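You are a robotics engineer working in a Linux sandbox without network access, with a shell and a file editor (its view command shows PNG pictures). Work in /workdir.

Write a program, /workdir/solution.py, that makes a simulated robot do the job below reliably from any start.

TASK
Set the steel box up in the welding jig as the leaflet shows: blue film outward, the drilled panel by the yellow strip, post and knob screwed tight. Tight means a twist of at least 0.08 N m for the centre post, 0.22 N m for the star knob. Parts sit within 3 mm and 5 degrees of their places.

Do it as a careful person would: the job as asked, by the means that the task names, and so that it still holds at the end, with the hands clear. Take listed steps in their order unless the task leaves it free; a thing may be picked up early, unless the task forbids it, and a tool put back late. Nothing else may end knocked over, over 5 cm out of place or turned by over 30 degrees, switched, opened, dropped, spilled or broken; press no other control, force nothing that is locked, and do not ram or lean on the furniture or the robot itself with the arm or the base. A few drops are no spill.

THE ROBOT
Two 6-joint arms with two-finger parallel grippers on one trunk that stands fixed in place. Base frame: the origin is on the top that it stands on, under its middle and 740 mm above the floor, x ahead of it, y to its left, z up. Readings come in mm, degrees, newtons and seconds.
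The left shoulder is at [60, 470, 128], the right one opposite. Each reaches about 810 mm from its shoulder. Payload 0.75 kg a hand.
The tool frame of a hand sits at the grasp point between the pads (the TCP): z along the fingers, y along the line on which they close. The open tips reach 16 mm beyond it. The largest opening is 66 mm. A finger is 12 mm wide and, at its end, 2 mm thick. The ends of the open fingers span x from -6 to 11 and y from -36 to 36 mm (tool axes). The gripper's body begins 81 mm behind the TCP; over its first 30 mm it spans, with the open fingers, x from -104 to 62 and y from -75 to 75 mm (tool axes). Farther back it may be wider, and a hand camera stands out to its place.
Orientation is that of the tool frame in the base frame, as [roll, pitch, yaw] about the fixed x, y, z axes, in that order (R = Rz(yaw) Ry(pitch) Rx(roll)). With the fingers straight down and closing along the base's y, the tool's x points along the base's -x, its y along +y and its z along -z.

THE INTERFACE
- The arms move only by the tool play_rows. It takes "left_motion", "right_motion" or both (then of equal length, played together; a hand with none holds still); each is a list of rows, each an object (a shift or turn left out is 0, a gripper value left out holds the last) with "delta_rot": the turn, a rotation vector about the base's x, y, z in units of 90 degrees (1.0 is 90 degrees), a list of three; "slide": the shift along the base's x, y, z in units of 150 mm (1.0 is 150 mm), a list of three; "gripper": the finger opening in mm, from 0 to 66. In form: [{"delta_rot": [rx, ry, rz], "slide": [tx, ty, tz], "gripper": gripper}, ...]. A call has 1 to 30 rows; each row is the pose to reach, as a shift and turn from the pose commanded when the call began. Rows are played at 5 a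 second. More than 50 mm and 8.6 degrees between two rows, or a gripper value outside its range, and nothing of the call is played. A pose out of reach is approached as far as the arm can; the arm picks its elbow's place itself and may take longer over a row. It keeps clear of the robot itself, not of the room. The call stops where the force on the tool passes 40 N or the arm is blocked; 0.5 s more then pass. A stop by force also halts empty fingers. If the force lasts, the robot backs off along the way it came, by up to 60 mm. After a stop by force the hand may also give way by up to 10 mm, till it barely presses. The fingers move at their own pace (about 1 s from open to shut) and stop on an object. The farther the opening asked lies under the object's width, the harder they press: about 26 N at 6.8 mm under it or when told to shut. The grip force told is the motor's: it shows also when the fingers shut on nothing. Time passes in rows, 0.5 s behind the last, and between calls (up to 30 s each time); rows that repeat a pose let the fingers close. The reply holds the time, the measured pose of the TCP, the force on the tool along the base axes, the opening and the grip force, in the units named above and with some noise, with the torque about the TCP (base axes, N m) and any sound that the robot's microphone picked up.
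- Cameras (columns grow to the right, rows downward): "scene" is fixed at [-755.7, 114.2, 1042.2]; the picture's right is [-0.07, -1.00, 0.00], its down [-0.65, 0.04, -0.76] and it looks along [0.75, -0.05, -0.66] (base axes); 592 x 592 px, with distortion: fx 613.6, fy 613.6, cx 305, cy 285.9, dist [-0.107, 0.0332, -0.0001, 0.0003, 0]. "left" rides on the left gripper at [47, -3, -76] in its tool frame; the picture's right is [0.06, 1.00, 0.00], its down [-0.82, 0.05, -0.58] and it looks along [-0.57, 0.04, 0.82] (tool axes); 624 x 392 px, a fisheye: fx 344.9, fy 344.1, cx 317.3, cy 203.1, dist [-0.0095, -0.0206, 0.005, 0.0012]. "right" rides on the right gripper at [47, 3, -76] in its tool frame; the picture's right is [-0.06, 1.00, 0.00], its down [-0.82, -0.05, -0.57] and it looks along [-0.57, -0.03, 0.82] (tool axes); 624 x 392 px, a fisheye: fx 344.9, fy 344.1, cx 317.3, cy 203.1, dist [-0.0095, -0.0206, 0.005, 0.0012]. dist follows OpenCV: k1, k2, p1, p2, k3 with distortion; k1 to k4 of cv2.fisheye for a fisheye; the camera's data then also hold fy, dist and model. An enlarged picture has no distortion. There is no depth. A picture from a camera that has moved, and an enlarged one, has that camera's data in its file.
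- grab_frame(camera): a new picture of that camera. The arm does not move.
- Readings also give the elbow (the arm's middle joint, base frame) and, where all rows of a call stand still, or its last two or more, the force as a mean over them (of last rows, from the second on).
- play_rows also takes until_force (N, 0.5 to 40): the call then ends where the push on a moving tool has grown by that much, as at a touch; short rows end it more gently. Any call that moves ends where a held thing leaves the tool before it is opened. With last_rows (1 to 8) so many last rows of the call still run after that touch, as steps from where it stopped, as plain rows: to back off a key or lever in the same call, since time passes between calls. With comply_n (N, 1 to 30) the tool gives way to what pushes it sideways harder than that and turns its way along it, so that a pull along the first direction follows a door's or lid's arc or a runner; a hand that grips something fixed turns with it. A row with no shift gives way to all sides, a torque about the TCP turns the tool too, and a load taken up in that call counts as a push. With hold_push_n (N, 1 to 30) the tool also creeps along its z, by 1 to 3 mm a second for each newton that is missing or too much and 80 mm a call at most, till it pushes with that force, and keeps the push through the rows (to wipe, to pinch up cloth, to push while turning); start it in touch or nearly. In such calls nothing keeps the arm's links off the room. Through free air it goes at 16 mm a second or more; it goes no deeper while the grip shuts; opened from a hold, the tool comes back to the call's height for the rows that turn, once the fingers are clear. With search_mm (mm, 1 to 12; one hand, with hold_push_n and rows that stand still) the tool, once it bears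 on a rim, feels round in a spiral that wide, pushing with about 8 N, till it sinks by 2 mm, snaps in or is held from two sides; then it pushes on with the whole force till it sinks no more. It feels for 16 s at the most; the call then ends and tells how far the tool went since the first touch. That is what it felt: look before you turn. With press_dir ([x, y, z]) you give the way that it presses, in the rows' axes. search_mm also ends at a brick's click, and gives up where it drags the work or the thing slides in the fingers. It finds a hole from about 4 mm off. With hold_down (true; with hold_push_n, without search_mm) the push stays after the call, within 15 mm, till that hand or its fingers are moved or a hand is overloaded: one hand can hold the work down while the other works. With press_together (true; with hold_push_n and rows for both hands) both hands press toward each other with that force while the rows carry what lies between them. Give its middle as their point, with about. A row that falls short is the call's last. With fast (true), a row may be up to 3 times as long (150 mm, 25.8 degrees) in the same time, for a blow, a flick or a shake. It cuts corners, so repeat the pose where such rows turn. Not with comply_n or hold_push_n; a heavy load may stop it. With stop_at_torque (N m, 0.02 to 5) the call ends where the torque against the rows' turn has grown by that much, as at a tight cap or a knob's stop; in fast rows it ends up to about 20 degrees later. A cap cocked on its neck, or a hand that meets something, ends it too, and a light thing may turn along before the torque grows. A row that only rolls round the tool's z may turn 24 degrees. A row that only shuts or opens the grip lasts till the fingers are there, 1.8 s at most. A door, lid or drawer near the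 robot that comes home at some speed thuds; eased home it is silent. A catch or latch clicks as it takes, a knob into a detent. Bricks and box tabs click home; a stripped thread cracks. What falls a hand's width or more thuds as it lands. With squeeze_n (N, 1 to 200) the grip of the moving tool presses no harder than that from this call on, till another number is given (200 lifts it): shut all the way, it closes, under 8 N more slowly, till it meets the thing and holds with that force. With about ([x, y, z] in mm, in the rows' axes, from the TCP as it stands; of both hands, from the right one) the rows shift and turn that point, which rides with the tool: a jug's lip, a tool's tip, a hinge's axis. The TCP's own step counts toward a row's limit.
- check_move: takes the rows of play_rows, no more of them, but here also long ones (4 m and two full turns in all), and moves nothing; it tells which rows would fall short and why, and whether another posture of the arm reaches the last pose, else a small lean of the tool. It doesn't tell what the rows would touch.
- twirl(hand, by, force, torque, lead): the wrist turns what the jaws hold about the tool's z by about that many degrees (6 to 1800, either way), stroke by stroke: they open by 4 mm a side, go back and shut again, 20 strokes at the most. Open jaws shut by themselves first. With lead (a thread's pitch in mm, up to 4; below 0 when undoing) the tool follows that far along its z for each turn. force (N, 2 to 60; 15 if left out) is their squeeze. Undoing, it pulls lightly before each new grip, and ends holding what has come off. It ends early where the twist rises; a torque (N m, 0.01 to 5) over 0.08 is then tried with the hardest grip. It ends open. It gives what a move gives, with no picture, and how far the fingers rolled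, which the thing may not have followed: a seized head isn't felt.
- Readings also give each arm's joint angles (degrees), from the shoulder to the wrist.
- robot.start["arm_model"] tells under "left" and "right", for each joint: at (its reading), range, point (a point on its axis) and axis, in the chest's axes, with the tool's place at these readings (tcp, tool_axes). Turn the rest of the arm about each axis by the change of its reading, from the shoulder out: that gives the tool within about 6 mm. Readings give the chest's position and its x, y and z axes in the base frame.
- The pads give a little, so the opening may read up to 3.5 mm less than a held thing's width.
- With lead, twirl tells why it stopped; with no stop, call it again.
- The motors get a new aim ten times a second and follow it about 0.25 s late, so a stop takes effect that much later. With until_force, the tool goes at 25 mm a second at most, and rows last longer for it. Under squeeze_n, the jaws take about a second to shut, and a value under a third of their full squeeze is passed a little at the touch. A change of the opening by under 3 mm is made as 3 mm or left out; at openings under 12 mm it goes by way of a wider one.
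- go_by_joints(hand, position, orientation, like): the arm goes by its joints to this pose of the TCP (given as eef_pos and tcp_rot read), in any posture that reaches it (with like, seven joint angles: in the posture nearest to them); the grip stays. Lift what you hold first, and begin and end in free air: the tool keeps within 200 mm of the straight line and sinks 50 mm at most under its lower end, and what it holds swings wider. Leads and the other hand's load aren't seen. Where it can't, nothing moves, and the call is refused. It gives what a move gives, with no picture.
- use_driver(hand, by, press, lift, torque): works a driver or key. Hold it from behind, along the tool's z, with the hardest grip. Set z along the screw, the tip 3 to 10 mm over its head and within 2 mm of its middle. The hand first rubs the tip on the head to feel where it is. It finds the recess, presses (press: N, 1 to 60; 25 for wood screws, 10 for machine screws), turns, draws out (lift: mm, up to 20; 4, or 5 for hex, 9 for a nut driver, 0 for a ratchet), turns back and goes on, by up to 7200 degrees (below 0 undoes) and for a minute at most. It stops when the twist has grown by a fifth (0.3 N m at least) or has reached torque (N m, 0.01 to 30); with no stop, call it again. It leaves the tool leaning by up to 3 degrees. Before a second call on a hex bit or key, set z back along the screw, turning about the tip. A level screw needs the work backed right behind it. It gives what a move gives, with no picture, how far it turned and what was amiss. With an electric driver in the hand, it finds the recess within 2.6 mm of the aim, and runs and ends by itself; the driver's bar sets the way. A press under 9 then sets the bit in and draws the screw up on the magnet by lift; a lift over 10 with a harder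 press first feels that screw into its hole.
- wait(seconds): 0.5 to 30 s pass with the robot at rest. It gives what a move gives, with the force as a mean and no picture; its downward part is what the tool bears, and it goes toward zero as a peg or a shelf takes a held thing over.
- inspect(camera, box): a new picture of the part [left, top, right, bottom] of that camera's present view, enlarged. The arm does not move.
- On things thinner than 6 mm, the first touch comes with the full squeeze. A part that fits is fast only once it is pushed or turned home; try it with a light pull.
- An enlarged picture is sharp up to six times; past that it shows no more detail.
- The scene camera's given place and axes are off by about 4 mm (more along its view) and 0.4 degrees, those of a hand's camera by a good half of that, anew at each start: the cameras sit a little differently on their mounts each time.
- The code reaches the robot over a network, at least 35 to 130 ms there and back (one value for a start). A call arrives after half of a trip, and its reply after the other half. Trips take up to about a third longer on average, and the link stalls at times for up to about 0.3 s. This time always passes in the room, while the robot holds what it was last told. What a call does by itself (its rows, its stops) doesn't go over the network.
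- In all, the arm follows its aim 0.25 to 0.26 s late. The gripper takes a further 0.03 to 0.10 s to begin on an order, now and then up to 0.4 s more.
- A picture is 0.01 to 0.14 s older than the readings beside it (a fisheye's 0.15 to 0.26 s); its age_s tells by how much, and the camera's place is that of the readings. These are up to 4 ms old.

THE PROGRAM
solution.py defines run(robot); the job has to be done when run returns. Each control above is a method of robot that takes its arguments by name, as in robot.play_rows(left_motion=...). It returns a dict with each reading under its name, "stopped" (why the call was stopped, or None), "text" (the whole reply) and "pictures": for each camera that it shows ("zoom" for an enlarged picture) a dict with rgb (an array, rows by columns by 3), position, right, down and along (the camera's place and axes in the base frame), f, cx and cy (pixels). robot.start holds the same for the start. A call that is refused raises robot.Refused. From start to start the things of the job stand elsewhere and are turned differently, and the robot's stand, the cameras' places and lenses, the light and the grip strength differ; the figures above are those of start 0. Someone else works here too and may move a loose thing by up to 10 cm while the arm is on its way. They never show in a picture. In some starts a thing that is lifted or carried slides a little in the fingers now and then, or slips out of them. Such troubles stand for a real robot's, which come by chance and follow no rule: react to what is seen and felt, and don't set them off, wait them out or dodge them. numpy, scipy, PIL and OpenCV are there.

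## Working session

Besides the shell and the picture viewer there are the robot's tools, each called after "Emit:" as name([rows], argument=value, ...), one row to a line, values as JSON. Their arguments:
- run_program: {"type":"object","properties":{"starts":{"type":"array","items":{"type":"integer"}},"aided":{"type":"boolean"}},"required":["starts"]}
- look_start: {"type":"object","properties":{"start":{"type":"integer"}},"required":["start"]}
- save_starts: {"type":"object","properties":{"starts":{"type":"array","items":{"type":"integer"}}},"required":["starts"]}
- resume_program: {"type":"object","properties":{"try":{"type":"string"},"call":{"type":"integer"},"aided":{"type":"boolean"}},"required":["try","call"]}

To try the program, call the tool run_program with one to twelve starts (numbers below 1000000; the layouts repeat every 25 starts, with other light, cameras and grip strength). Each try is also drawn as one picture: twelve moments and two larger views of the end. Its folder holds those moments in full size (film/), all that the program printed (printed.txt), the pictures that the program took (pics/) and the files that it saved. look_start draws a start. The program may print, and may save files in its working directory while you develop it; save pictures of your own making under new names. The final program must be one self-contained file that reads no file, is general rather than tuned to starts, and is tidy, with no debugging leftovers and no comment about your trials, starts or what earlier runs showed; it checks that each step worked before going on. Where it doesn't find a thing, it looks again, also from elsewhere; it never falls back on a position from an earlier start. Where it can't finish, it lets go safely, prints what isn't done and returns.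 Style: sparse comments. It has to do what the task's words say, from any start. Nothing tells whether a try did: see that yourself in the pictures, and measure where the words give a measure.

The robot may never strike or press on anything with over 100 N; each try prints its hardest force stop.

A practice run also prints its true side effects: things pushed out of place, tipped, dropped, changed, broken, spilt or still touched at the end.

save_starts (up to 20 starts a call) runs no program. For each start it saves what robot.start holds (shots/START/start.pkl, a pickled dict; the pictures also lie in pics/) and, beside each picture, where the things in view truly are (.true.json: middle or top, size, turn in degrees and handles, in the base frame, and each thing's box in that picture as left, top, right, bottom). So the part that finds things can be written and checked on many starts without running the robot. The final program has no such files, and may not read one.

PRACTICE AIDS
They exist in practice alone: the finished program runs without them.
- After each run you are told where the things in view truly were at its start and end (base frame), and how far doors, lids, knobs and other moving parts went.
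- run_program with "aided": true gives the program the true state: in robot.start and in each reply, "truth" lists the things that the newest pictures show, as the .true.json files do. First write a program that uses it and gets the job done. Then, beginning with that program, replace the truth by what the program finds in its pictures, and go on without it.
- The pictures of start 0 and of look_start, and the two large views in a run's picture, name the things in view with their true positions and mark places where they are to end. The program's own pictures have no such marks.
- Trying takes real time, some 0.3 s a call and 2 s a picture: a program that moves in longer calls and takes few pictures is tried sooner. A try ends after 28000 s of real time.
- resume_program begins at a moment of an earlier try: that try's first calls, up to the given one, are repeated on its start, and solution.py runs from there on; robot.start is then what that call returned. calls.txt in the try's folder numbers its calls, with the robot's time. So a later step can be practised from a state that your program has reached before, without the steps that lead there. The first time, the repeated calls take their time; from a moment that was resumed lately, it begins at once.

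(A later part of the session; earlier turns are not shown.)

```bash
cd /workdir && cat src/a_geom.py src/b_kin.py src/c_shape.py
```

```text
import math

import cv2
import numpy as np
from scipy.optimize import least_squares
from scipy.spatial.transform import Rotation

X, Y, Z = np.eye(3)


def vec(*a):
    return np.array(a, float)


def unit(v):
    return v / (np.linalg.norm(v, axis=-1, keepdims=True) + 1e-12)


def norm(v):
    return float(np.linalg.norm(v))


def rot(v):
    return cv2.Rodrigues(np.radians(np.asarray(v, float)))[0]


def rotvec(R):
    return Rotation.from_matrix(R).as_rotvec(degrees=True)


def rz(a):
    return rot(Z * a)


def wrap(a, period=360.0):
    return (a + period / 2) % period - period / 2


def heading(v):
    return math.degrees(math.atan2(v[1], v[0]))


def angle(a, b):
    return math.degrees(math.acos(np.clip(unit(a) @ unit(b), -1, 1)))


def between(a, b):
    return rot(unit(np.cross(a, b)) * angle(a, b))


def pose(p=(0, 0, 0), R=None):
    T = np.eye(4)
    T[:3, 3] = p
    if R is not None:
        T[:3, :3] = R
    return T


def inv(T):
    return pose(-T[:3, :3].T @ T[:3, 3], T[:3, :3].T)


def apply(T, P):
    return np.asarray(P, float) @ T[:3, :3].T + T[:3, 3]


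def shifted(T, d):
    return pose(T[:3, 3] + d, T[:3, :3])


def turned(T, R, about=None):
    c = T[:3, 3] if about is None else about
    return pose(c + R @ (T[:3, 3] - c), R @ T[:3, :3])


def gap(A, B):
    return norm(A[:3, 3] - B[:3, 3]), norm(rotvec(A[:3, :3] @ B[:3, :3].T))


def blend(A, B, s):
    return pose(A[:3, 3] + s * (B[:3, 3] - A[:3, 3]), rot(s * rotvec(B[:3, :3] @ A[:3, :3].T)) @ A[:3, :3])


class View:
    """A picture with its lens; T is the camera's pose in the base frame."""

    def __init__(self, pic):
        self.rgb = np.ascontiguousarray(pic["rgb"])
        self.h, self.w = self.rgb.shape[:2]
        axes = np.array([pic["right"], pic["down"], pic["along"]], float).T
        self.T = pose(pic["position"], Rotation.from_matrix(axes).as_matrix())
        self.f = vec(pic["f"], pic.get("fy", pic["f"]))
        self.c = vec(pic["cx"], pic["cy"])
        self.dist = np.array(pic.get("dist", [0] * 5), float)
        self.fisheye = pic.get("model") == "fisheye"
        self.free = np.ones((self.h, self.w), bool)
        lab = cv2.cvtColor(self.rgb.astype(np.float32) / 255, cv2.COLOR_RGB2Lab)
        self.lab = cv2.GaussianBlur(lab, (0, 0), 0.6)
        self.grain = 0.35 + 1.5 * float(np.median(np.linalg.norm(self.lab[:, 2:] - self.lab[:, :-2], axis=2))) / 2
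        self.tensors = {}
        self.table = None

    def tint(self):
        """Log brightness, redness and blueness of each pixel, against the table's."""
        L = np.log(cv2.GaussianBlur(self.rgb.astype(np.float32), (0, 0), 0.7) + 8)
        F = np.stack([L[..., 1], L[..., 0] - L[..., 1], L[..., 2] - L[..., 1]])
        if self.table is None:
            brown = self.free & (F[1] > 0.05) & (F[1] < 0.35) & (F[2] < -0.03) & (F[2] > -0.3)
            self.table = np.median(F[:, brown if brown.sum() > 500 else self.free], 1)
        return F - self.table[:, None, None]

    def tensor(self, blur):
        """Edge direction as a doubled angle, fading to zero where there is no edge."""
        if blur not in self.tensors:
            gx, gy = (cv2.Sobel(self.lab, cv2.CV_32F, *d) / 8 for d in ((1, 0), (0, 1)))
            t = np.stack([(gx * gx - gy * gy).sum(2), 2 * (gx * gy).sum(2)], 2)
            t /= (gx * gx + gy * gy).sum(2)[..., None] + (3 * self.grain) ** 2
            t[~self.free] = 0
            t[[0, -1]] = t[:, [0, -1]] = 0
            self.tensors[blur] = cv2.GaussianBlur(t, (0, 0), blur)
        return self.tensors[blur]

    def mask_fingers(self, tool, opening, margin=4):
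        mask = np.zeros((self.h, self.w), np.uint8)
        corners = np.array([(6.5, 0, 16), (-3.3, 0, 16), (-17, 5.5, -52), (-21, 7, -75), (0, 70, -75),
                            (26, 70, -46), (26, 14, -46), (13, 27, -33), (6.5, 1.5, 16), (6.5, 0, 16)])
        P = np.vstack([np.linspace(a, b, 12) for a, b in zip(corners, corners[1:])])
        for side in (1, -1):
            Q = (P + Y * opening / 2) * (1, side, 1)
            for part in (Q, Q[24:72], np.vstack([Q[:36], Q[84:]])):
                cv2.fillPoly(mask, [np.clip(self.project(apply(tool, part)), -9000, 9000).astype(np.int32)], 1)
        size = 2 * round(margin * self.f[0] / 345) + 1
        self.fingers = mask > 0
        self.free = cv2.dilate(mask, cv2.getStructuringElement(cv2.MORPH_ELLIPSE, (size, size))) == 0
        self.tensors = {}

    def pixels(self, P):
        """Points in the camera's frame to pixels."""
        P = np.asarray(P, float)
        k = self.dist
        if self.fisheye:
            r = np.hypot(P[..., 0], P[..., 1]) + 1e-9
            t = np.minimum(np.arctan2(r, P[..., 2]), 1.5)
            t2 = t * t
            d = t * (1 + t2 * (k[0] + t2 * (k[1] + t2 * (k[2] + t2 * k[3]))))
            return P[..., :2] * (d / r)[..., None] * self.f + self.c
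        u = P[..., :2] / np.maximum(P[..., 2:], 1e-3)
        r2 = np.minimum((u * u).sum(-1), 1.5)
        x, y = u[..., 0], u[..., 1]
        g = 1 + r2 * (k[0] + r2 * (k[1] + r2 * k[4]))
        u = np.stack([x * g + 2 * k[2] * x * y + k[3] * (r2 + 2 * x * x),
                      y * g + k[2] * (r2 + 2 * y * y) + 2 * k[3] * x * y], -1)
        return u * self.f + self.c

    def rays(self, uv):
        """Pixels to unit rays in the camera's frame."""
        uv = np.asarray(uv, float)
        u = (uv - self.c) / self.f
        if self.fisheye:
            k = self.dist
            d = np.linalg.norm(u, axis=-1) + 1e-9
            t = d.copy()
            for _ in range(8):
                t2 = t * t
                t = d / (1 + t2 * (k[0] + t2 * (k[1] + t2 * (k[2] + t2 * k[3]))))
            return np.concatenate([u * (np.sin(t) / d)[..., None], np.cos(t)[..., None]], -1)
        one = np.ones_like(u[..., :1])
        for _ in range(8 if self.dist.any() else 0):
            u = u + (uv - self.pixels(np.concatenate([u, one], -1))) / self.f
        return unit(np.concatenate([u, one], -1))

    def project(self, P):
        return self.pixels(apply(inv(self.T), P))

    def on_plane(self, uv, z):
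        d = self.rays(uv) @ self.T[:3, :3].T
        return self.T[:3, 3] + d * ((z - self.T[2, 3]) / np.minimum(d[..., 2:], -1e-3))

    def inside(self, uv, margin=0):
        return ((uv[..., 0] > margin) & (uv[..., 0] < self.w - 1 - margin)
                & (uv[..., 1] > margin) & (uv[..., 1] < self.h - 1 - margin))


UPPER, FORE, HAND = 305.85, 300.0, 199.7
CRANK = 11.23
# The first two joints are held to where the arm clears its own base.
LOW = vec(-76, -45, 2 - CRANK, -175, -105, -175)
HIGH = vec(62, 70 + CRANK, 178 - CRANK, 175, 126, 175)
AXES = (Z, Y, Y, Z, Y, Z)
LINKS = (0, UPPER, FORE, 0, 0, HAND)


def chain(q, shoulder):
    """Joint points, joint axes and the tool's pose."""
    R, p, points, axes = np.eye(3), shoulder, [], []
    for a, axis, length in zip(q, AXES, LINKS):
        points.append(p)
        axes.append(R @ axis)
        R = R @ rot(axis * a)
        p = p + R[:, 2] * length
    return np.array(points), np.array(axes), pose(p, R)


def forward(q, shoulder):
    return chain(q, shoulder)[2]


def backward(T, shoulder, near=None, clamp=False):
    """Elbow-up joint angles for a tool pose, or None where it is too far."""
    w = T[:3, 3] - HAND * T[:3, 2] - shoulder
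    d = float(np.clip(norm(w), 60, UPPER + FORE - 0.5))
    if d != norm(w) and not clamp:
        return None
    bend = math.degrees(math.acos((d * d - UPPER ** 2 - FORE ** 2) / (2 * UPPER * FORE)))
    lift = angle(w, Z) - math.degrees(math.acos((d * d + UPPER ** 2 - FORE ** 2) / (2 * UPPER * d)))
    M = (rz(heading(w)) @ rot(Y * (lift + bend))).T @ T[:3, :3]
    q = vec(heading(w), lift, bend, heading(M[:, 2]), angle(M[:, 2], Z), heading((-M[2, 0], M[2, 1])))
    other = vec(*q[:3], wrap(q[3] + 180), -q[4], wrap(q[5] + 180))
    if near is not None and abs(other[3] - near[3]) < abs(q[3] - near[3]):
        return other
    return q


def slack(q):
    return -1e3 if q is None else float(np.minimum(q - LOW, HIGH - q).min())


def downward(yaw, lean=0.0, toward=0.0):
    """Tool axes with the camera looking along yaw and the fingers leaning toward a heading."""
    return rot(rz(toward) @ Y * -lean) @ rz(yaw) @ np.diag([-1.0, 1.0, -1.0])


class Shape:
    """Sampled edges and solid pieces of a part, in its own frame."""

    def __init__(self, step=2.5):
        self.step = step
        self.edges = np.zeros((0, 13))
        self.rods, self.boxes, self.drums = [], [], []
        self.convex = False

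    def add(self, P, along, n1, n2, hollow):
        cols = [np.broadcast_to(v, P.shape) for v in (P, along, n1, n2)]
        self.edges = np.vstack([self.edges, np.hstack(cols + [np.full((len(P), 1), hollow)])])

    def line(self, a, b, n1, n2=None, hollow=False):
        a, b = vec(*a), vec(*b)
        n = max(1, round(norm(b - a) / self.step))
        self.add(a + np.outer((np.arange(n) + 0.5) / n, b - a), unit(b - a), n1, n1 if n2 is None else n2, hollow)

    def circle(self, c, r, face=Z, side=0, hollow=False):
        n = max(10, round(2 * np.pi * r / self.step))
        u = X if abs(face[0]) < 0.5 else Y
        a = np.arange(n) * 2 * np.pi / n
        out = np.outer(np.cos(a), u) + np.outer(np.sin(a), np.cross(face, u))
        self.add(vec(*c) + r * out, np.cross(face, out), face, out * side if side else face, hollow)

    def loop(self, outline, level, axes=(X, Y, Z)):
        """A figure drawn on a face."""
        P = np.array(outline, float) @ np.array(axes[:2]) + axes[2] * level
        for a, b in zip(P, np.roll(P, -1, 0)):
            self.line(a, b, axes[2])

    def prism(self, outline, lo, hi, axes=(X, Y, Z), ends=(True, True)):
        """An anticlockwise outline drawn out along the third axis."""
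        P = np.array(outline, float) @ np.array(axes[:2])
        w = axes[2]
        sides = unit(np.roll(P, -1, 0) - P)
        normals = np.cross(sides, w)
        for i, p in enumerate(P):
            bend = np.cross(sides[i - 1], sides[i]) @ w
            if abs(bend) > 0.5:
                self.line(p + w * lo, p + w * hi, normals[i - 1], normals[i], bend < 0)
            for level, n, wanted in zip((lo, hi), (-w, w), ends):
                if wanted:
                    self.line(p + w * level, P[(i + 1) % len(P)] + w * level, n, normals[i])

    def box(self, lo, hi, foot=True):
        self.prism([(lo[0], lo[1]), (hi[0], lo[1]), (hi[0], hi[1]), (lo[0], hi[1])], lo[2], hi[2], ends=(foot, True))
        self.boxes.append((vec(*lo), vec(*hi)))

    def rod(self, x, y, r, lo, hi, ends=(True, True)):
        self.rods.append((x, y, r, lo, hi))
        self.drums.append((x, y, r, lo, hi))
        for level, n, wanted in zip((lo, hi), (-Z, Z), ends):
            if wanted:
                self.circle((x, y, level), r, n, 1)

    def solids(self):
        """Each solid piece's pose, half sizes and whether it is round."""
        return ([(pose((lo + hi) / 2), (hi - lo) / 2, False) for lo, hi in self.boxes]
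                + [(pose((x, y, (lo + hi) / 2)), vec(r, r, (hi - lo) / 2), True) for x, y, r, lo, hi in self.drums])

    def hides(self, P, eye, grow=-0.25):
        """Which of the points the solid pieces hide from the eye."""
        D = eye - P
        D = np.where(np.abs(D) < 1e-6, 1e-6, D)
        hidden = np.zeros(len(P), bool)
        for lo, hi in self.boxes:
            a, b = (lo - grow - P) / D, (hi + grow - P) / D
            hidden |= np.maximum(np.minimum(a, b).max(1), 0) < np.minimum(np.maximum(a, b).min(1), 1)
        flat = (D[:, :2] ** 2).sum(1)
        for x, y, r, lo, hi in self.drums:
            o = P[:, :2] - (x, y)
            mid = -(o * D[:, :2]).sum(1) / flat
            half = np.sqrt(np.maximum(mid ** 2 - ((o * o).sum(1) - (r + grow) ** 2) / flat, 0))
            a, b = (lo - grow - P[:, 2]) / D[:, 2], (hi + grow - P[:, 2]) / D[:, 2]
            hidden |= (np.maximum(np.maximum(mid - half, np.minimum(a, b)), 0)
                       < np.minimum(np.minimum(mid + half, np.maximum(a, b)), 1))
        return hidden

    def seen_from(self, eye):
        """Visible edge points and their directions."""
        E = self.edges
        to_eye = unit(eye - E[:, :3])
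        a, b = (to_eye * E[:, 6:9]).sum(1), (to_eye * E[:, 9:12]).sum(1)
        keep = np.where(E[:, 12] > 0, np.minimum(a, b) > 0.1, np.maximum(a, b) > 0.03)
        P, D = [E[keep, :3]], [E[keep, 3:6]]
        for x, y, r, lo, hi in self.rods:
            d = eye[:2] - (x, y)
            if norm(d) > 1.5 * r:
                n = max(1, round((hi - lo) / self.step))
                levels = lo + (np.arange(n) + 0.5) * (hi - lo) / n
                for s in (1, -1):
                    t = math.atan2(d[1], d[0]) + s * math.acos(r / norm(d))
                    P.append(vec(x + r * math.cos(t), y + r * math.sin(t), 0) + np.outer(levels, Z))
                    D.append(np.tile(Z, (n, 1)))
        P, D = np.vstack(P), np.vstack(D)
        keep = ~self.hides(P, eye) | self.convex
        return P[keep], D[keep]
```

```bash
cd /workdir && cat src/d_parts.py src/e_fit.py src/f_calib.py
```

```text
PLATE = 12.0
PINS = vec(97.4, 72.3)


def rectangle(x, y, centre=(0, 0)):
    return np.array([(-x, -y), (x, -y), (x, y), (-x, y)]) + centre


def make_jig(stud=True):
    s = Shape(3.0)
    s.box((-129.35, -104.1, 0), (129.35, 104.1, PLATE), foot=False)
    s.loop(rectangle(110.75, 7.3, (0, -96.5)), PLATE + 0.2)
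    s.step = 1.8
    for a, b in ((1, 1), (1, -1), (-1, 1), (-1, -1)):
        s.rod(a * 119.5, b * 94.4, 4.9, PLATE, PLATE + 3.5)
        for x, y in ((a * 16, b * PINS[1]), (a * PINS[0], b * 16)):
            s.rod(x, y, 4, PLATE, PLATE + 12.5, (True, False))
            s.circle((x, y, PLATE + 15.6), 2.53)
        foot = rectangle(6.8, 6.8, (a * 82.8, b * 57.75))
        s.prism(foot, PLATE, PLATE + 12, ends=(True, False))
        s.boxes.append((vec(*foot[0], PLATE), vec(*foot[2], PLATE + 14)))
        s.loop(rectangle(5.17, 5.17, (a * 83.8, b * 58.7)), PLATE + 17.9)
    if stud:
        s.circle((0, 0, PLATE + 11), 3)
    return s


def make_fingertips(opening):
    s = Shape()
    for k in (1, -1):
        y = k * opening / 2
        for s.step, a, b in ((0.7, (6.7, y, 16), (-2.4, y, 16)), (0.15, (7.2, y + k * 0.25, 16), (7.2, y + k, 16)),
                             (1.5, (-3.45, y + k * 0.15, 14.2), (-9.5, y + k * 1.8, -5.6))):
            s.line(a, b, -Z)
    return s


def make_block():
    s = Shape(2.0)
    s.prism([(-20.5, 0), (20.5, 0), (20.5, 10), (-2.5, 10), (-2.5, 28), (-9, 28), (-10.1, 24), (-10.1, 3.5),
             (-12.9, 3.5), (-12.9, 24), (-14, 28), (-20.5, 28)], -28, 28, (Y, Z, X))
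    s.boxes += [(vec(-28, -20.5, 0), vec(28, 20.5, 10)), (vec(-28, -20.5, 0), vec(28, -12.9, 27)),
                (vec(-28, -10.1, 0), vec(28, -2.5, 27))]
    for x in (-16, 16):
        s.circle((x, 10, 10), 4.75)
    return s


def make_post():
    s = Shape(1.5)
    s.rod(0, 0, 8, 0, 68, (True, False))
    s.circle((0, 0, 70), 6.5)
    s.rod(0, 0, 4, 70, 115.5, (False, False))
    s.circle((0, 0, 116.5), 3)
    return s


def make_disc(outer, inner, height):
    s = Shape(1.2)
    s.rod(0, 0, outer, 0, height)
    s.circle((0, 0, height), inner)
    return s


def make_knob():
    s = Shape(1.2)
    a = np.radians(np.arange(0, 360, 5))
    s.prism((18 + 2 * np.cos(6 * a))[:, None] * np.stack([np.cos(a), np.sin(a)], 1), 11.5, 23.5)
    s.rod(0, 0, 10, 0, 11, (True, False))
    s.circle((0, 0, 0), 4.3, -Z)
    s.drums.append((0, 0, 15.8, 11.5, 23.5))
    for k in a[::12]:
        s.rod(15.5 * math.cos(k), 15.5 * math.sin(k), 4.4, 12, 23, (False, False))
    return s


def make_cover():
    s = Shape(2.5)
    s.box((-77, -55.5, 6), (77, 55.5, 8))
    for y in (-55.5, 55.5):
        s.line((-77, y, 0), (77, y, 0), Y * np.sign(y))
    s.step = 1.0
    s.rod(0, 0, 12, 8, 30)
    s.circle((0, 0, 30), 5.5)
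    return s


def make_panel(half, drilled=False):
    s = Shape(2.5)
    s.box((-half, -1, 0), (half, 1, 70))
    s.loop(rectangle(29, half - 6, (35, 0)), 1, (Z, X, Y))
    return s


def make_slab(x, y, height):
    s = Shape(3.0)
    s.box((-x, -y, 0), (x, y, height))
    return s


def make_leaflet():
    """Two boards that lean together; the printed one faces -y."""
    s = Shape(8.0)
    s.prism([(-96.5, 0), (96.5, 0), (0, 265)], -210, 210, (Y, Z, X))
    for z in range(0, 265, 22):
        half = 96.5 * (1 - z / 265)
        s.boxes.append((vec(-210, -half + 3, z), vec(210, half - 3, min(z + 22, 265))))
    s.convex = True
    return s


def sample(image, uv):
    flat = uv.reshape(-1, 2).astype(np.float32)
    pad = -len(flat) % 1024
    grid = np.vstack([flat, np.zeros((pad, 2), np.float32)]).reshape(-1, 1024, 2)
    out = cv2.remap(image, grid, None, cv2.INTER_LINEAR, borderMode=cv2.BORDER_REPLICATE)
    return out.reshape((-1,) + image.shape[2:])[:len(flat)].reshape(uv.shape[:-1] + image.shape[2:])


def outline(view, shape, T, others=()):
    """Edge points of a shape that the picture can show: model points, pixels and their normals."""
    eye = view.T[:3, 3]
    P, D = shape.seen_from(apply(inv(T), eye))
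    W = apply(T, P)
    uv = view.project(W)
    along = view.project(apply(T, P + 0.2 * D)) - uv
    keep = view.inside(uv, 3) & ((W - eye) @ view.T[:3, 2] > 5)
    keep &= np.linalg.norm(along, axis=1) > 0.04 * view.f[0] / np.linalg.norm(W - eye, axis=1)
    keep[keep] = view.free[uv[keep, 1].astype(int), uv[keep, 0].astype(int)]
    for other, U in others:
        keep &= ~other.hides(apply(inv(U), W), apply(inv(U), eye), 1.5)
    along = unit(along[keep])
    return P[keep], uv[keep], np.stack([-along[:, 1], along[:, 0]], 1)


def edge_offsets(view, uv, normals, reach):
    """Up to three edges across each point: offsets in pixels and strengths."""
    t = np.arange(-reach - 1.5, reach + 1.51, 0.5)
    along = np.stack([normals[:, 1], -normals[:, 0]], 1)
    grid = uv[:, None] + t[None, :, None] * normals[:, None]
    profile = sum(sample(view.lab, grid + k * along[:, None]) for k in (-1.2, 0, 1.2)) / 3
    g = np.linalg.norm(profile[:, 4:] - profile[:, :-4], axis=2) / 2
    a, b, c = g[:, :-2], g[:, 1:-1], g[:, 2:]
    peak = np.where((b > a) & (b >= c) & (b > 0.3 * g.max(1, keepdims=True)), b, 0)
    where = t[3:-3] + 0.25 * (a - c) / np.minimum(a - 2 * b + c, -1e-6)
    best = np.argsort(-peak, 1)[:, :3]
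    return np.take_along_axis(where, best, 1), np.take_along_axis(peak, best, 1)


def nudged(T, x):
    return T @ pose(x[:3], rot(x[3:]))


def deviation(T, ref):
    D = inv(ref) @ T
    return np.concatenate([D[:3, 3], rotvec(D[:3, :3])])


class Fit:
    def __init__(self, T, share=0.0, count=0, info=None):
        self.T, self.share, self.count = T, share, count
        self.info = np.zeros((6, 6)) if info is None else info


def refine(views, shape, T, sigma, reaches=(6, 3, 2), others=(), prior=None):
    """Fit a shape's edges to pictures; sigma is how far it may stray, in mm and degrees of its own frame."""
    prior = T if prior is None else prior
    stiff = np.diag(1 / np.square(np.array(sigma, float)))
    fit = Fit(T)
    for reach in reaches:
        found = []
        for view in views:
            P, uv, normals = outline(view, shape, T, others)
            if len(P):
                found.append((view, P, uv, normals) + edge_offsets(view, uv, normals, reach))
        if sum(len(f[1]) for f in found) < 8:
            return Fit(T)
        for width in (1.0, 0.7, 0.5, 0.4):
            width = max(1.1, width * reach)
            info, pull, good, total = np.zeros((6, 6)), np.zeros(6), 0, 0
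            for view, P, uv, normals, offsets, strength in found:
                now = view.project(apply(T, P))
                slope = np.stack([((view.project(apply(T, P + 0.05 * e)) - now) * normals).sum(1) / 0.05
                                  for e in np.eye(3)], 1)
                J = np.hstack([slope, np.cross(P, slope) * np.pi / 180])
                miss = offsets - ((now - uv) * normals).sum(1)[:, None]
                trust = np.clip((strength - view.grain) / (3 * view.grain), 0, 1)
                weight = trust * np.maximum(1 - (miss / (1.5 * width)) ** 2, 0) ** 2
                pick = np.arange(len(P)), weight.argmax(1)
                w, miss = weight[pick], miss[pick]
                info += J.T @ (J * w[:, None])
                pull += J.T @ (w * miss)
                good += int(((w > 0.1) & (np.abs(miss) < 1.1)).sum())
                total += len(P)
            T = nudged(T, np.linalg.solve(info + stiff, pull - stiff @ deviation(T, prior)))
            fit = Fit(T, good / total, good, info)
    return fit


def edge_scores(view, uv, normals, blur):
    """How well the picture's edges run along the given ones; the last but one axis is averaged."""
    t = sample(view.tensor(blur), uv)
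    nx, ny = normals[..., 0], normals[..., 1]
    return (t[..., 0] * (nx * nx - ny * ny) + t[..., 1] * 2 * nx * ny).mean(-1)


def best_shift(view, shape, T, reach, others=(), blur=1.5):
    """The shift in the picture at which the shape's edges match best: (score, from, to)."""
    _, uv, normals = outline(view, shape, T, others)
    if len(uv) < 8:
        return -1.0, view.c, view.c
    thin = slice(None, None, 1 + len(uv) // 250)
    steps = np.arange(-reach, reach + 0.1, blur)
    shifts = np.stack(np.meshgrid(steps, steps), -1).reshape(-1, 2)
    scores = edge_scores(view, uv[thin] + shifts[:, None], normals[thin], blur)
    k = int(scores.argmax())
    return float(scores[k]), uv.mean(0), uv.mean(0) + shifts[k]


def search(view, shape, T, reach, yaws=(0,), others=()):
    """For each turn about the vertical, the best level shift within reach: (score, pose), best first."""
    scale = view.f[0] / norm(T[:3, 3] - view.T[:3, 3])
    blur = min((1.2, 1.8, 2.7, 4, 6), key=lambda b: abs(b - reach * scale / 14))
    steps = np.arange(-reach, reach + 0.01, blur / scale)
    shifts = np.stack(np.meshgrid(steps, steps), -1).reshape(-1, 2)
    found = []
    for yaw in yaws:
        U = turned(T, rz(yaw))
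        P, uv, normals = outline(view, shape, U, others)
        if len(P) >= 12:
            thin = slice(None, None, 1 + len(P) // 200)
            W = apply(U, P[thin])
            slope = np.stack([view.project(W + e) - uv[thin] for e in (X, Y)])
            scores = edge_scores(view, uv[thin] + np.tensordot(shifts, slope, 1), normals[thin], blur)
            k = int(scores.argmax())
            found.append((float(scores[k]), shifted(U, vec(*shifts[k], 0))))
    return sorted(found, key=lambda f: -f[0])


def swing(view, T, start, end):
    """The pose turned about the camera, so that one pixel goes to another."""
    a, b = view.rays(np.array([start, end])) @ view.T[:3, :3].T
    return turned(T, between(a, b), view.T[:3, 3])


def best(fits):
    return max(fits, key=lambda f: f.share * min(1.0, f.count / 25), default=Fit(np.eye(4)))


class Calibration:
    """How the true hand departs from the pose that the motors read, learned from sights of the jig."""

    SAG = vec(0, 0.04, 0.09, 0.8, 0.62, 0)
    # Each joint's tilt (6 x 3), its sag (6), the tool's shift (3), the camera's tilt (3), the jig's x, y and yaw.
    SPREAD = vec(.3, .3, .3, .2, .4, .2, .2, .5, .2, .3, .3, 3.5, .3, 3.5, .3, .3, .3, 3.5,
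                 .01, .03, .04, .25, .2, .01, 1, 1, 3, .25, .25, .25, 30, 30, 6)
    FLOOR = np.diag(vec(.15, .15, .2, .06, .06, .05) ** 2)

    def __init__(self, shoulder):
        self.shoulder = shoulder
        self.x = np.zeros(len(self.SPREAD))
        self.mount = np.zeros(3)
        self.origin = np.eye(4)
        self.sights = []

    def torques(self, q, load):
        points, axes, T = chain(q, self.shoulder)
        masses = ((1, 0.8, points[1] + 0.65 * (points[2] - points[1])),
                  (2, 0.75, points[2] + 0.63 * (points[3] - points[2])),
                  (5, 0.7, apply(T, (-13, 0, -118))), (5, load, apply(T, (0, 0, 20))))
        total = np.zeros(6)
        for last, kg, p in masses:
            d = p - points[:last + 1]
            total[:last + 1] += 0.00981 * kg * (d[:, 0] * axes[:last + 1, 1] - d[:, 1] * axes[:last + 1, 0])
        return total

    def frames(self, q, torques):
        R, p, joints = np.eye(3), self.shoulder, []
        for j, a in enumerate(q + (self.SAG + self.x[18:24]) * torques):
            R = R @ rot(self.x[3 * j:3 * j + 3])
            joints.append((p, R))
            R = R @ rot(AXES[j] * a)
            p = p + R[:, 2] * LINKS[j]
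        return joints, pose(p + R @ self.x[24:27], R)

    def tool(self, q, load):
        return self.frames(q, self.torques(q, load))[1]

    def joints(self, T, load, near=None, rounds=3):
        """The readings at which the true tool has this pose."""
        read = T
        for _ in range(rounds):
            q = backward(read, self.shoulder, near, clamp=True)
            read = forward(q, self.shoulder) @ inv(self.tool(q, load)) @ T
        return backward(read, self.shoulder, near)

    def camera(self, given):
        """The camera's pose in the tool's frame."""
        return turned(shifted(given, self.mount), rot(self.x[27:30]))

    def jig(self):
        return turned(shifted(self.origin, vec(*self.x[30:32], 0)), rz(self.x[32]))

    def learn(self, q, load, view, fit):
        weight = np.linalg.inv(2 * np.linalg.inv(fit.info + 1e-4 * np.eye(6)) + self.FLOOR)
        self.sights.append((q, self.torques(q, load), view.given, inv(view.T) @ fit.T, weight))
        for _ in range(3):
            info, pull = np.diag(self.SPREAD ** -2), -self.x * self.SPREAD ** -2
            for sight in self.sights:
                miss, J = self.linearise(*sight[:4])
                weight = sight[4]
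                if len(self.sights) > 8:
                    weight = weight / (1 + miss @ weight @ miss / 40)
                info += J.T @ weight @ J
                pull -= J.T @ weight @ miss
            self.x += np.linalg.solve(info, pull)

    def linearise(self, q, torques, given, seen):
        joints, tool = self.frames(q, torques)
        camera, jig = tool @ self.camera(given), self.jig()
        T = camera @ seen

        def spin(p, axes):
            return np.hstack([np.radians(np.cross(axes, T[:3, 3] - p)), axes])

        def slide(axes):
            return np.hstack([axes, 0 * axes])

        rows = [spin(p, R.T) for p, R in joints]
        rows += [spin(p, (R @ axis)[None]) * t for (p, R), axis, t in zip(joints, AXES, torques)]
        rows += [slide(tool[:3, :3].T), spin(camera[:3, 3], tool[:3, :3].T),
                 -slide(np.eye(3)[:2]), -spin(jig[:3, 3], Z[None])]
        return deviation(T, jig), np.kron(np.eye(2), jig[:3, :3].T) @ np.vstack(rows).T
```

```bash
cd /workdir && cat src/g_arm.py src/h_find.py src/i_world.py
```

```text
class Trouble(Exception):
    """A step did not work."""


class Arm:
    """One arm, steered in joint space with its friction taken into account."""

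    BAND = vec(0.27, 0.4, 0.38, 0.13, 0.09, 0.17)
    BIAS = vec(0, 0.33, -0.1, 0, 0.93, 0)
    FINE = vec(0.025, 0.03, 0.03, 0.07, 0.07, 0.12)

    def __init__(self, robot, side):
        self.robot, self.side = robot, side
        self.shoulder = vec(*robot.start["arm_model"][side]["point"][0][:2], 0) + vec(*robot.start["chest position"])
        self.model = Calibration(self.shoulder)
        self.load = 0.0
        self.note(robot.start)
        self.resync()

    def note(self, reply):
        self.reply = reply
        said = {k[len(self.side) + 1:]: v for k, v in reply.items() if k.startswith(self.side + "_")}
        self.read = pose(said["eef_pos"], Rotation.from_euler("xyz", said["tcp_rot"], degrees=True).as_matrix())
        j, s = said["joint angles"], -1 if self.side == "left" else 1
        self.q = backward(self.read, self.shoulder, vec(0, 0, 0, s * j[4], j[5], 0), clamp=True)
        self.opening = said["opening"]

    def resync(self):
        """Estimate the commanded pose anew, after a call that moved it by itself."""
        self.bias, self.way = self.BIAS.copy(), np.zeros(6)
        self.goal = self.q.copy()
        self.aim = forward(self.q - self.bias, self.shoulder)

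    @property
    def T(self):
        return self.model.tool(self.q, self.load)

    def joints(self, T):
        q = self.model.joints(T, self.load, self.q)
        if slack(q) < 0.5:
            raise Trouble("a pose is out of reach")
        return q

    def rows(self, aims):
        return [{"slide": ((T[:3, 3] - self.aim[:3, 3]) / 150).tolist(),
                 "delta_rot": (rotvec(T[:3, :3] @ self.aim[:3, :3].T) / 90).tolist()} for T in aims]

    def send(self, aims, grip=None, **options):
        """Play commanded poses; False if the robot stopped them."""
        steps, last = [], self.aim
        for T in aims:
            far, turn = gap(T, last)
            n = max(1, math.ceil(far / 49), math.ceil(turn / 8.5))
            steps += [blend(last, T, (i + 1) / n) for i in range(n)]
            last = T
        for i in range(0, len(steps), 30):
            rows = self.rows(steps[i:i + 30])
            if grip is not None:
                for row in rows:
                    row["gripper"] = float(np.clip(grip, 0, 66))
            self.note(self.robot.play_rows(**{self.side + "_motion": rows}, **options))
            self.aim = steps[i + len(rows) - 1]
            if self.reply["stopped"] or "out of reach" in self.reply["text"]:
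                self.resync()
                if "measured one" in self.reply["text"]:
                    self.aim = self.read
                return False
        return True

    def allows(self, postures):
        """Whether the robot would go through these postures without meeting itself."""
        aims = [forward(q - self.bias, self.shoulder) for q in postures]
        try:
            return "fall short" not in self.robot.check_move(**{self.side + "_motion": self.rows(aims)})["text"]
        except self.robot.Refused:
            return True

    def follow(self, path, grip=None, free=True, rest=1, **options):
        """Go through these readings, one a row; in free air what is missed corrects the later commands."""
        aims, last = [], self.q if free else self.goal
        for q in path:
            self.way = np.where(np.abs(q - last) > self.FINE, np.sign(q - last), self.way)
            aims.append(forward(q - self.bias + self.way * self.BAND, self.shoulder))
            last = q
        self.goal = last
        done = self.send(aims + aims[-1:] * rest, grip, **options)
        if done and free:
            self.bias = self.BIAS + np.clip(self.bias + self.q - self.goal - self.BIAS, -1.5, 1.5)
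        return done and np.abs(self.q - self.goal)[:3].max() < 4

    def settle(self, T, within=0.35, tries=5):
        for _ in range(tries):
            far, turn = gap(self.T, T)
            if far < within and turn < within / 2 + 0.05:
                break
            if not self.follow([self.joints(T)]):
                raise Trouble("the arm was stopped")

    def line(self, T, step=20.0, **options):
        start = self.T
        far, turn = gap(start, T)
        n = max(1, math.ceil(far / step), math.ceil(turn / 6))
        return self.follow([self.joints(blend(start, T, (i + 1) / n)) for i in range(n)], **options)

    def sweep(self, corners, grip=None, pace=1.0):
        """Go from corner to corner in joint space, easing in and out."""
        path, last = [], self.q
        for q in corners:
            poses = [forward(last + (q - last) * s, self.shoulder) for s in np.linspace(0, 1, 7)]
            rows = 6 * max(max(far / 44, turn / 8) for far, turn in map(gap, poses, poses[1:])) / pace
            if rows > 0.05:
                speed = np.concatenate([[0.4], np.ones(max(0, math.ceil(rows - 0.8))), [0.4]])
                path += [last + (q - last) * s for s in np.cumsum(speed) / speed.sum()]
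            last = q
        if not self.follow(path or [last], grip):
            raise Trouble("the arm was stopped on its way")

    def grip(self, opening, squeeze=200):
        self.send([self.aim] * 3, opening, squeeze_n=squeeze)
        return self.opening

    def look(self, centre=None, radius=0.0):
        """A picture from the hand, enlarged round a ball if one is given."""
        if centre is None:
            view = View(self.robot.grab_frame(camera=self.side)["pictures"][self.side])
        else:
            wide = self.lens
            p = apply(inv(self.T @ self.model.camera(wide.given)), centre)
            half = float(np.clip(wide.f[0] * radius / norm(p), 52, 190))
            c = np.clip(wide.pixels(p), half, vec(wide.w, wide.h) - half - 1)
            box = [int(v) for v in (*(c - half), *(c + half))]
            view = View(self.robot.inspect(camera=self.side, box=box)["pictures"]["zoom"])
        view.given = inv(self.read) @ view.T
        view.q, view.tool = self.q, self.T
        view.T = view.tool @ self.model.camera(view.given)
        view.mask_fingers(view.tool, self.opening)
        if centre is None:
            self.lens = view
        return view


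COLOURS = {
    "yellow": lambda l, r, b: (l > 0.35) & (r < 0.03) & (b < -0.42),
    "red": lambda l, r, b: r > 0.5,
    "ochre": lambda l, r, b: (l > -0.5) & (l < 0.6) & (r > 0.01) & (r < 0.3) & (b < -0.32),
    "tan": lambda l, r, b: (l > 0.15) & (r > -0.04) & (r < 0.15) & (b < -0.08) & (b > -0.32),
    "blue": lambda l, r, b: (r < -0.25) & (b > 0.26),
    "white": lambda l, r, b: (l > 0.42) & (r < -0.07) & (b > 0.03),
    "black": lambda l, r, b: (l < -0.35) & (r < -0.06) & (r > -0.25) & (b > 0.05),
    "grey": lambda l, r, b: (r < -0.07) & (r > -0.22) & (b > 0.07),
}
LEVEL = (20, 20, 2, 0.3, 0.3, 10)
LOOSE = (10, 10, 10, 3, 3, 3)


def blobs(view, colour, level, least):
    """Patches of a colour that cover at least so many mm2, as their points on a level; largest first."""
    mask = COLOURS[colour](*view.tint()) & view.free
    _, labels, stats, _ = cv2.connectedComponentsWithStats(mask.astype(np.uint8))
    found = []
    for k in np.flatnonzero(stats[1:, 4] >= 12) + 1:
        P = view.on_plane(np.argwhere(labels == k)[:, ::-1], level)
        D = view.T[:3, 3] - P
        area = float((np.linalg.norm(D, axis=1) ** 3 / D[:, 2]).sum() / view.f[0] ** 2)
        if area > least and np.linalg.norm(D, axis=1).max() < 2500:
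            found.append((area, P))
    return sorted(found, key=lambda f: -f[0])


def long_axis(P):
    return np.linalg.eigh(np.cov(P[:, :2].T))[1][:, 1]


def find_jig(view, jig):
    """The jig in a picture from afar, by its yellow strip."""
    tries = []
    for _, P in [b for b in blobs(view, "yellow", PLATE, 300) if norm(b[1].mean(0)) < 900][:3]:
        for flip in (0, 180):
            R = rz(heading(long_axis(P)) + flip)
            for along in (-60, 0, 60):
                T = pose(P.mean(0) * (1, 1, 0) + R @ vec(along, 96, 0), R)
                tries += search(view, jig, T, 35, (-4, -2, 0, 2, 4))[:1]
    tries.sort(key=lambda t: -t[0])
    return best(refine([view], jig, T, (20, 20, 6, 0.4, 0.4, 5), (4, 3, 2)) for _, T in tries[:4])


def find_fingertips(view, opening):
    """How far the fingertips lie from where the camera's given place puts them."""
    tips = make_fingertips(opening)
    view.free[:] = True
    fits = []
    for depth in (-4, 0, 4):
        T = view.tool @ pose(Z * depth)
        _, start, end = best_shift(view, tips, T, 16 * view.f[0] / 345)
        T = pose(swing(view, T, start, end)[:3, 3], T[:3, :3])
        fits.append(refine([view], tips, T, (5, 5, 5, 0.01, 0.01, 0.01), (6, 4, 3, 2)))
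    return best(fits)


def find_leaflet(views, leaflet, centre):
    """The leaflet's stand, as a white slope above the table that faces the work."""
    x, s = (a.ravel() for a in np.meshgrid(np.linspace(-200, 200, 9), (0.04, 0.3, 0.6, 0.95)))
    face = np.stack([x, -96.5 * (1 - s), 265 * s], 1)
    beside = np.vstack([face[:9] * (1, 1, 0) - Y * 15, face[[0, 8, 9, 17]] * (1.15, 1, 1)])
    maps = []
    for view in views:
        l, r, b = view.tint()
        white = np.where(view.free, ((l > 0.3) & (r < -0.05) & (b > 0.02)) - 0.5, 0).astype(np.float32)
        white[[0, -1]] = white[:, [0, -1]] = 0
        maps.append(cv2.GaussianBlur(white, (0, 0), 2))

    def scores(tries):
        c, s = np.cos(np.radians(tries[:, 2:])), np.sin(np.radians(tries[:, 2:]))
        x, y, z = np.vstack([face, beside]).T
        P = np.stack([tries[:, :1] + c * x - s * y, tries[:, 1:2] + s * x + c * y, 0 * c + z], -1)
        white = sum(sample(m, view.project(P)) for m, view in zip(maps, views))
        return white[:, :len(face)].mean(1) - white[:, len(face):].mean(1) + 0.5 * white[:, :9].mean(1)

    tries = np.array([(*(centre + rz(a) @ X * r)[:2], a - 90 + turn) for r in range(220, 520, 20)
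                      for a in range(-180, 180, 4) for turn in range(-30, 31, 10)])
    for size in (12, 6, 3):
        top = tries[np.argsort(-scores(tries))[:6]]
        steps = np.stack(np.meshgrid(*[np.arange(-2, 3)] * 3), -1).reshape(-1, 3) * (size, size, size / 4)
        tries = (top[:, None] + steps).reshape(-1, 3)
    x, y, yaw = tries[scores(tries).argmax()]
    return refine(views, leaflet, pose((x, y, 0), rz(yaw)), (10, 10, 1, 0.2, 0.2, 3), (6, 4, 3))


def loft(sections, step):
    """Points on the skin of a body given as rectangles (z, x0, x1, y0, y1), with its first end."""
    points = []
    for a, b in zip(sections, sections[1:]):
        for z, x0, x1, y0, y1 in np.linspace(a, b, 1 + math.ceil(abs(a[0] - b[0]) / step)):
            x, y = np.meshgrid(np.linspace(x0, x1, 1 + math.ceil((x1 - x0) / step)),
                               np.linspace(y0, y1, 1 + math.ceil((y1 - y0) / step)))
            skin = np.ones(x.shape, bool)
            skin[1:-1, 1:-1] = not points
            points.append(np.stack([x[skin], y[skin], 0 * x[skin] + z], 1))
    return np.vstack(points)


def with_radius(P, r):
    return np.hstack([P, np.full((len(P), 1), r)])


FINGER = np.vstack([loft([(16, -3, 7.2, 0, 2), (-2, -9, 13, 1.5, 10)], 4.5),
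                    loft([(-7, -11, 15, 2, 12.5), (-38, -22, 26, 4, 27), (-66, -20, 22, 5, 27)], 9)])
PALM = np.vstack([loft([(-73, -27, 27, -78, 78), (-105, -30, 30, -78, 78)], 10),
                  loft([(-115, -30, 30, -30, 30), (-170, -35, 35, -35, 35)], 18),
                  loft([(-81, -104, -55, -24, 24), (-135, -104, -55, -24, 24)], 12),
                  loft([(-105, -45, -35, -15, 15), (-135, -45, -35, -15, 15)], 10),
                  loft([(-71, 48, 55, -12, 9), (-83, 39, 63, -12, 9), (-98, 30, 52, -12, 9)], 7)])
NIMBLE = 5.0


def hand_points(opening):
    """Balls that make up the hand; the fingers may come nearer to things than the rest."""
    finger = FINGER + Y * opening / 2
    return np.vstack([with_radius(np.vstack([finger, finger * (1, -1, 1)]), -NIMBLE), with_radius(PALM, 0)])


class Thing:
    def __init__(self, kind, shape, T=None):
        self.kind, self.shape, self.T = kind, shape, T


class World:
    """What the arm has to keep clear of."""

    def __init__(self, arm):
        self.arm = arm
        self.things = []
        trunk, x, y = Shape(), *arm.shoulder[:2]
        trunk.drums += [(0, 0, 50, 0, 110), (0, 0, 28, 0, 1100)]
        foot = Shape()
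        foot.drums += [(x, y, 105, 0, 25), (x, y, 62, 0, 150)]
        self.trunk, self.foot = Thing("trunk", trunk, np.eye(4)), Thing("foot", foot, np.eye(4))

    def obstacles(self, *skip):
        return Obstacles([t for t in self.things + [self.trunk] if t.T is not None and t not in skip], self.foot)

    def screens(self, *skip):
        return [(t.shape, t.T) for t in self.things + [self.trunk] if t.T is not None and t not in skip]


class Obstacles:
    def __init__(self, things, foot):
        frames, halves, rounds = [], [], []
        for thing in things + [foot]:
            for T, half, is_round in thing.shape.solids():
                frames.append(thing.T @ T)
                halves.append(half)
                rounds.append(is_round)
        frames = np.array(frames)
        self.R, self.centre, self.half, self.round = frames[:, :3, :3], frames[:, :3, 3], np.array(halves), np.array(rounds)
        self.extent = (np.abs(self.R) @ self.half[..., None])[..., 0]
        self.foreign = np.arange(len(frames)) < len(frames) - len(foot.shape.drums)

    def distance(self, balls, table=True, among=True, limit=40.0):
        """The least gap between the balls and anything else, up to a limit."""
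        P, r = balls[:, :3], balls[:, 3]
        least = min(limit, float((P[:, 2] - r).min())) if table else limit
        reach = self.extent + limit + r.max()
        near = ((self.centre - reach < P.max(0)) & (self.centre + reach > P.min(0))).all(1) & among
        for k in np.flatnonzero(near):
            close = (np.abs(P - self.centre[k]) < reach[k]).all(1)
            if close.any():
                Q = np.abs((P[close] - self.centre[k]) @ self.R[k])
                if self.round[k]:
                    Q = np.stack([np.hypot(Q[:, 0], Q[:, 1]), 0 * Q[:, 0], Q[:, 2]], 1)
                Q -= self.half[k]
                d = np.linalg.norm(np.maximum(Q, 0), axis=1) + np.minimum(Q.max(1), 0)
                least = min(least, float((d - r[close]).min()))
        return least

    def around(self, T, balls, **options):
        return self.distance(np.hstack([apply(T, balls[:, :3]), balls[:, 3:]]), **options)

    def around_arm(self, q, shoulder):
        points = chain(q, shoulder)[0]
        links = [with_radius(np.linspace(points[1], points[2], 9)[2:], 42),
                 with_radius(np.linspace(points[2], points[3], 9), 48)]
        return self.distance(np.vstack(links), among=self.foreign)


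def raised(T, height, shoulder):
    """The pose at least so high, drawn in where the arm is too short for it."""
    T = shifted(T, Z * max(0.0, height - T[2, 3]))
    w = T[:3, 3] - HAND * T[:3, 2] - shoulder
    room = math.sqrt(max(585 ** 2 - w[2] ** 2, 0))
    return shifted(T, -unit(w * (1, 1, 0)) * max(0.0, norm(w[:2]) - room))


def route(arm, obstacles, start, end, balls, margin=14.0):
    """Corners in joint space of a free way between two postures, or None."""
    def clearance(q):
        return min(obstacles.around(arm.model.tool(q, arm.load), balls), obstacles.around_arm(q, arm.shoulder))

    def passable(a, b):
        n = math.ceil(max(np.abs(b - a) * (0.55, 0.55, 0.45, 0.25, 0.25, 0.15)))
        spans = [(s, 1 - s) for s in np.random.default_rng(0).permutation(np.linspace(0, 1, n + 2)[1:-1])]
        ends = [min(margin, clearance(q) - 1) for q in (a, b)]
        return all(clearance(a + (b - a) * s) >= min(margin, ends[0] + 3 * n * s, ends[1] + 3 * n * t) for s, t in spans)

    def over(q, height):
        return backward(raised(forward(q, arm.shoulder), height, arm.shoulder), arm.shoulder, q)

    def hub(q, height):
        middle = backward(pose(arm.shoulder * (1, 1, 0) + (320, 0, height), downward(0)), arm.shoulder)
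        return vec(q[0], *middle[1:5], q[5])

    ways = [[]]
    for height in (130, 170, 210, 260, 330):
        a, b = over(start, height), over(end, height)
        ways += [[b], [a], [a, b]]
    for height in (210, 330):
        a, b = over(start, height), over(end, height)
        ways += [[a, hub(start, height), b], [a, hub(end, height), b], [a, hub(start, height), hub(end, height), b],
                 [hub(start, height), hub(end, height)]]
    for way in ways:
        corners = [start] + way + [end]
        if all(slack(q) > 1 and (min(norm(q - start), norm(q - end)) < 0.01 or clearance(q) >= margin) for q in way):
            if all(passable(a, b) for a, b in zip(corners, corners[1:]) if norm(a - b) > 0.01):
                return corners[1:]
    return None
```

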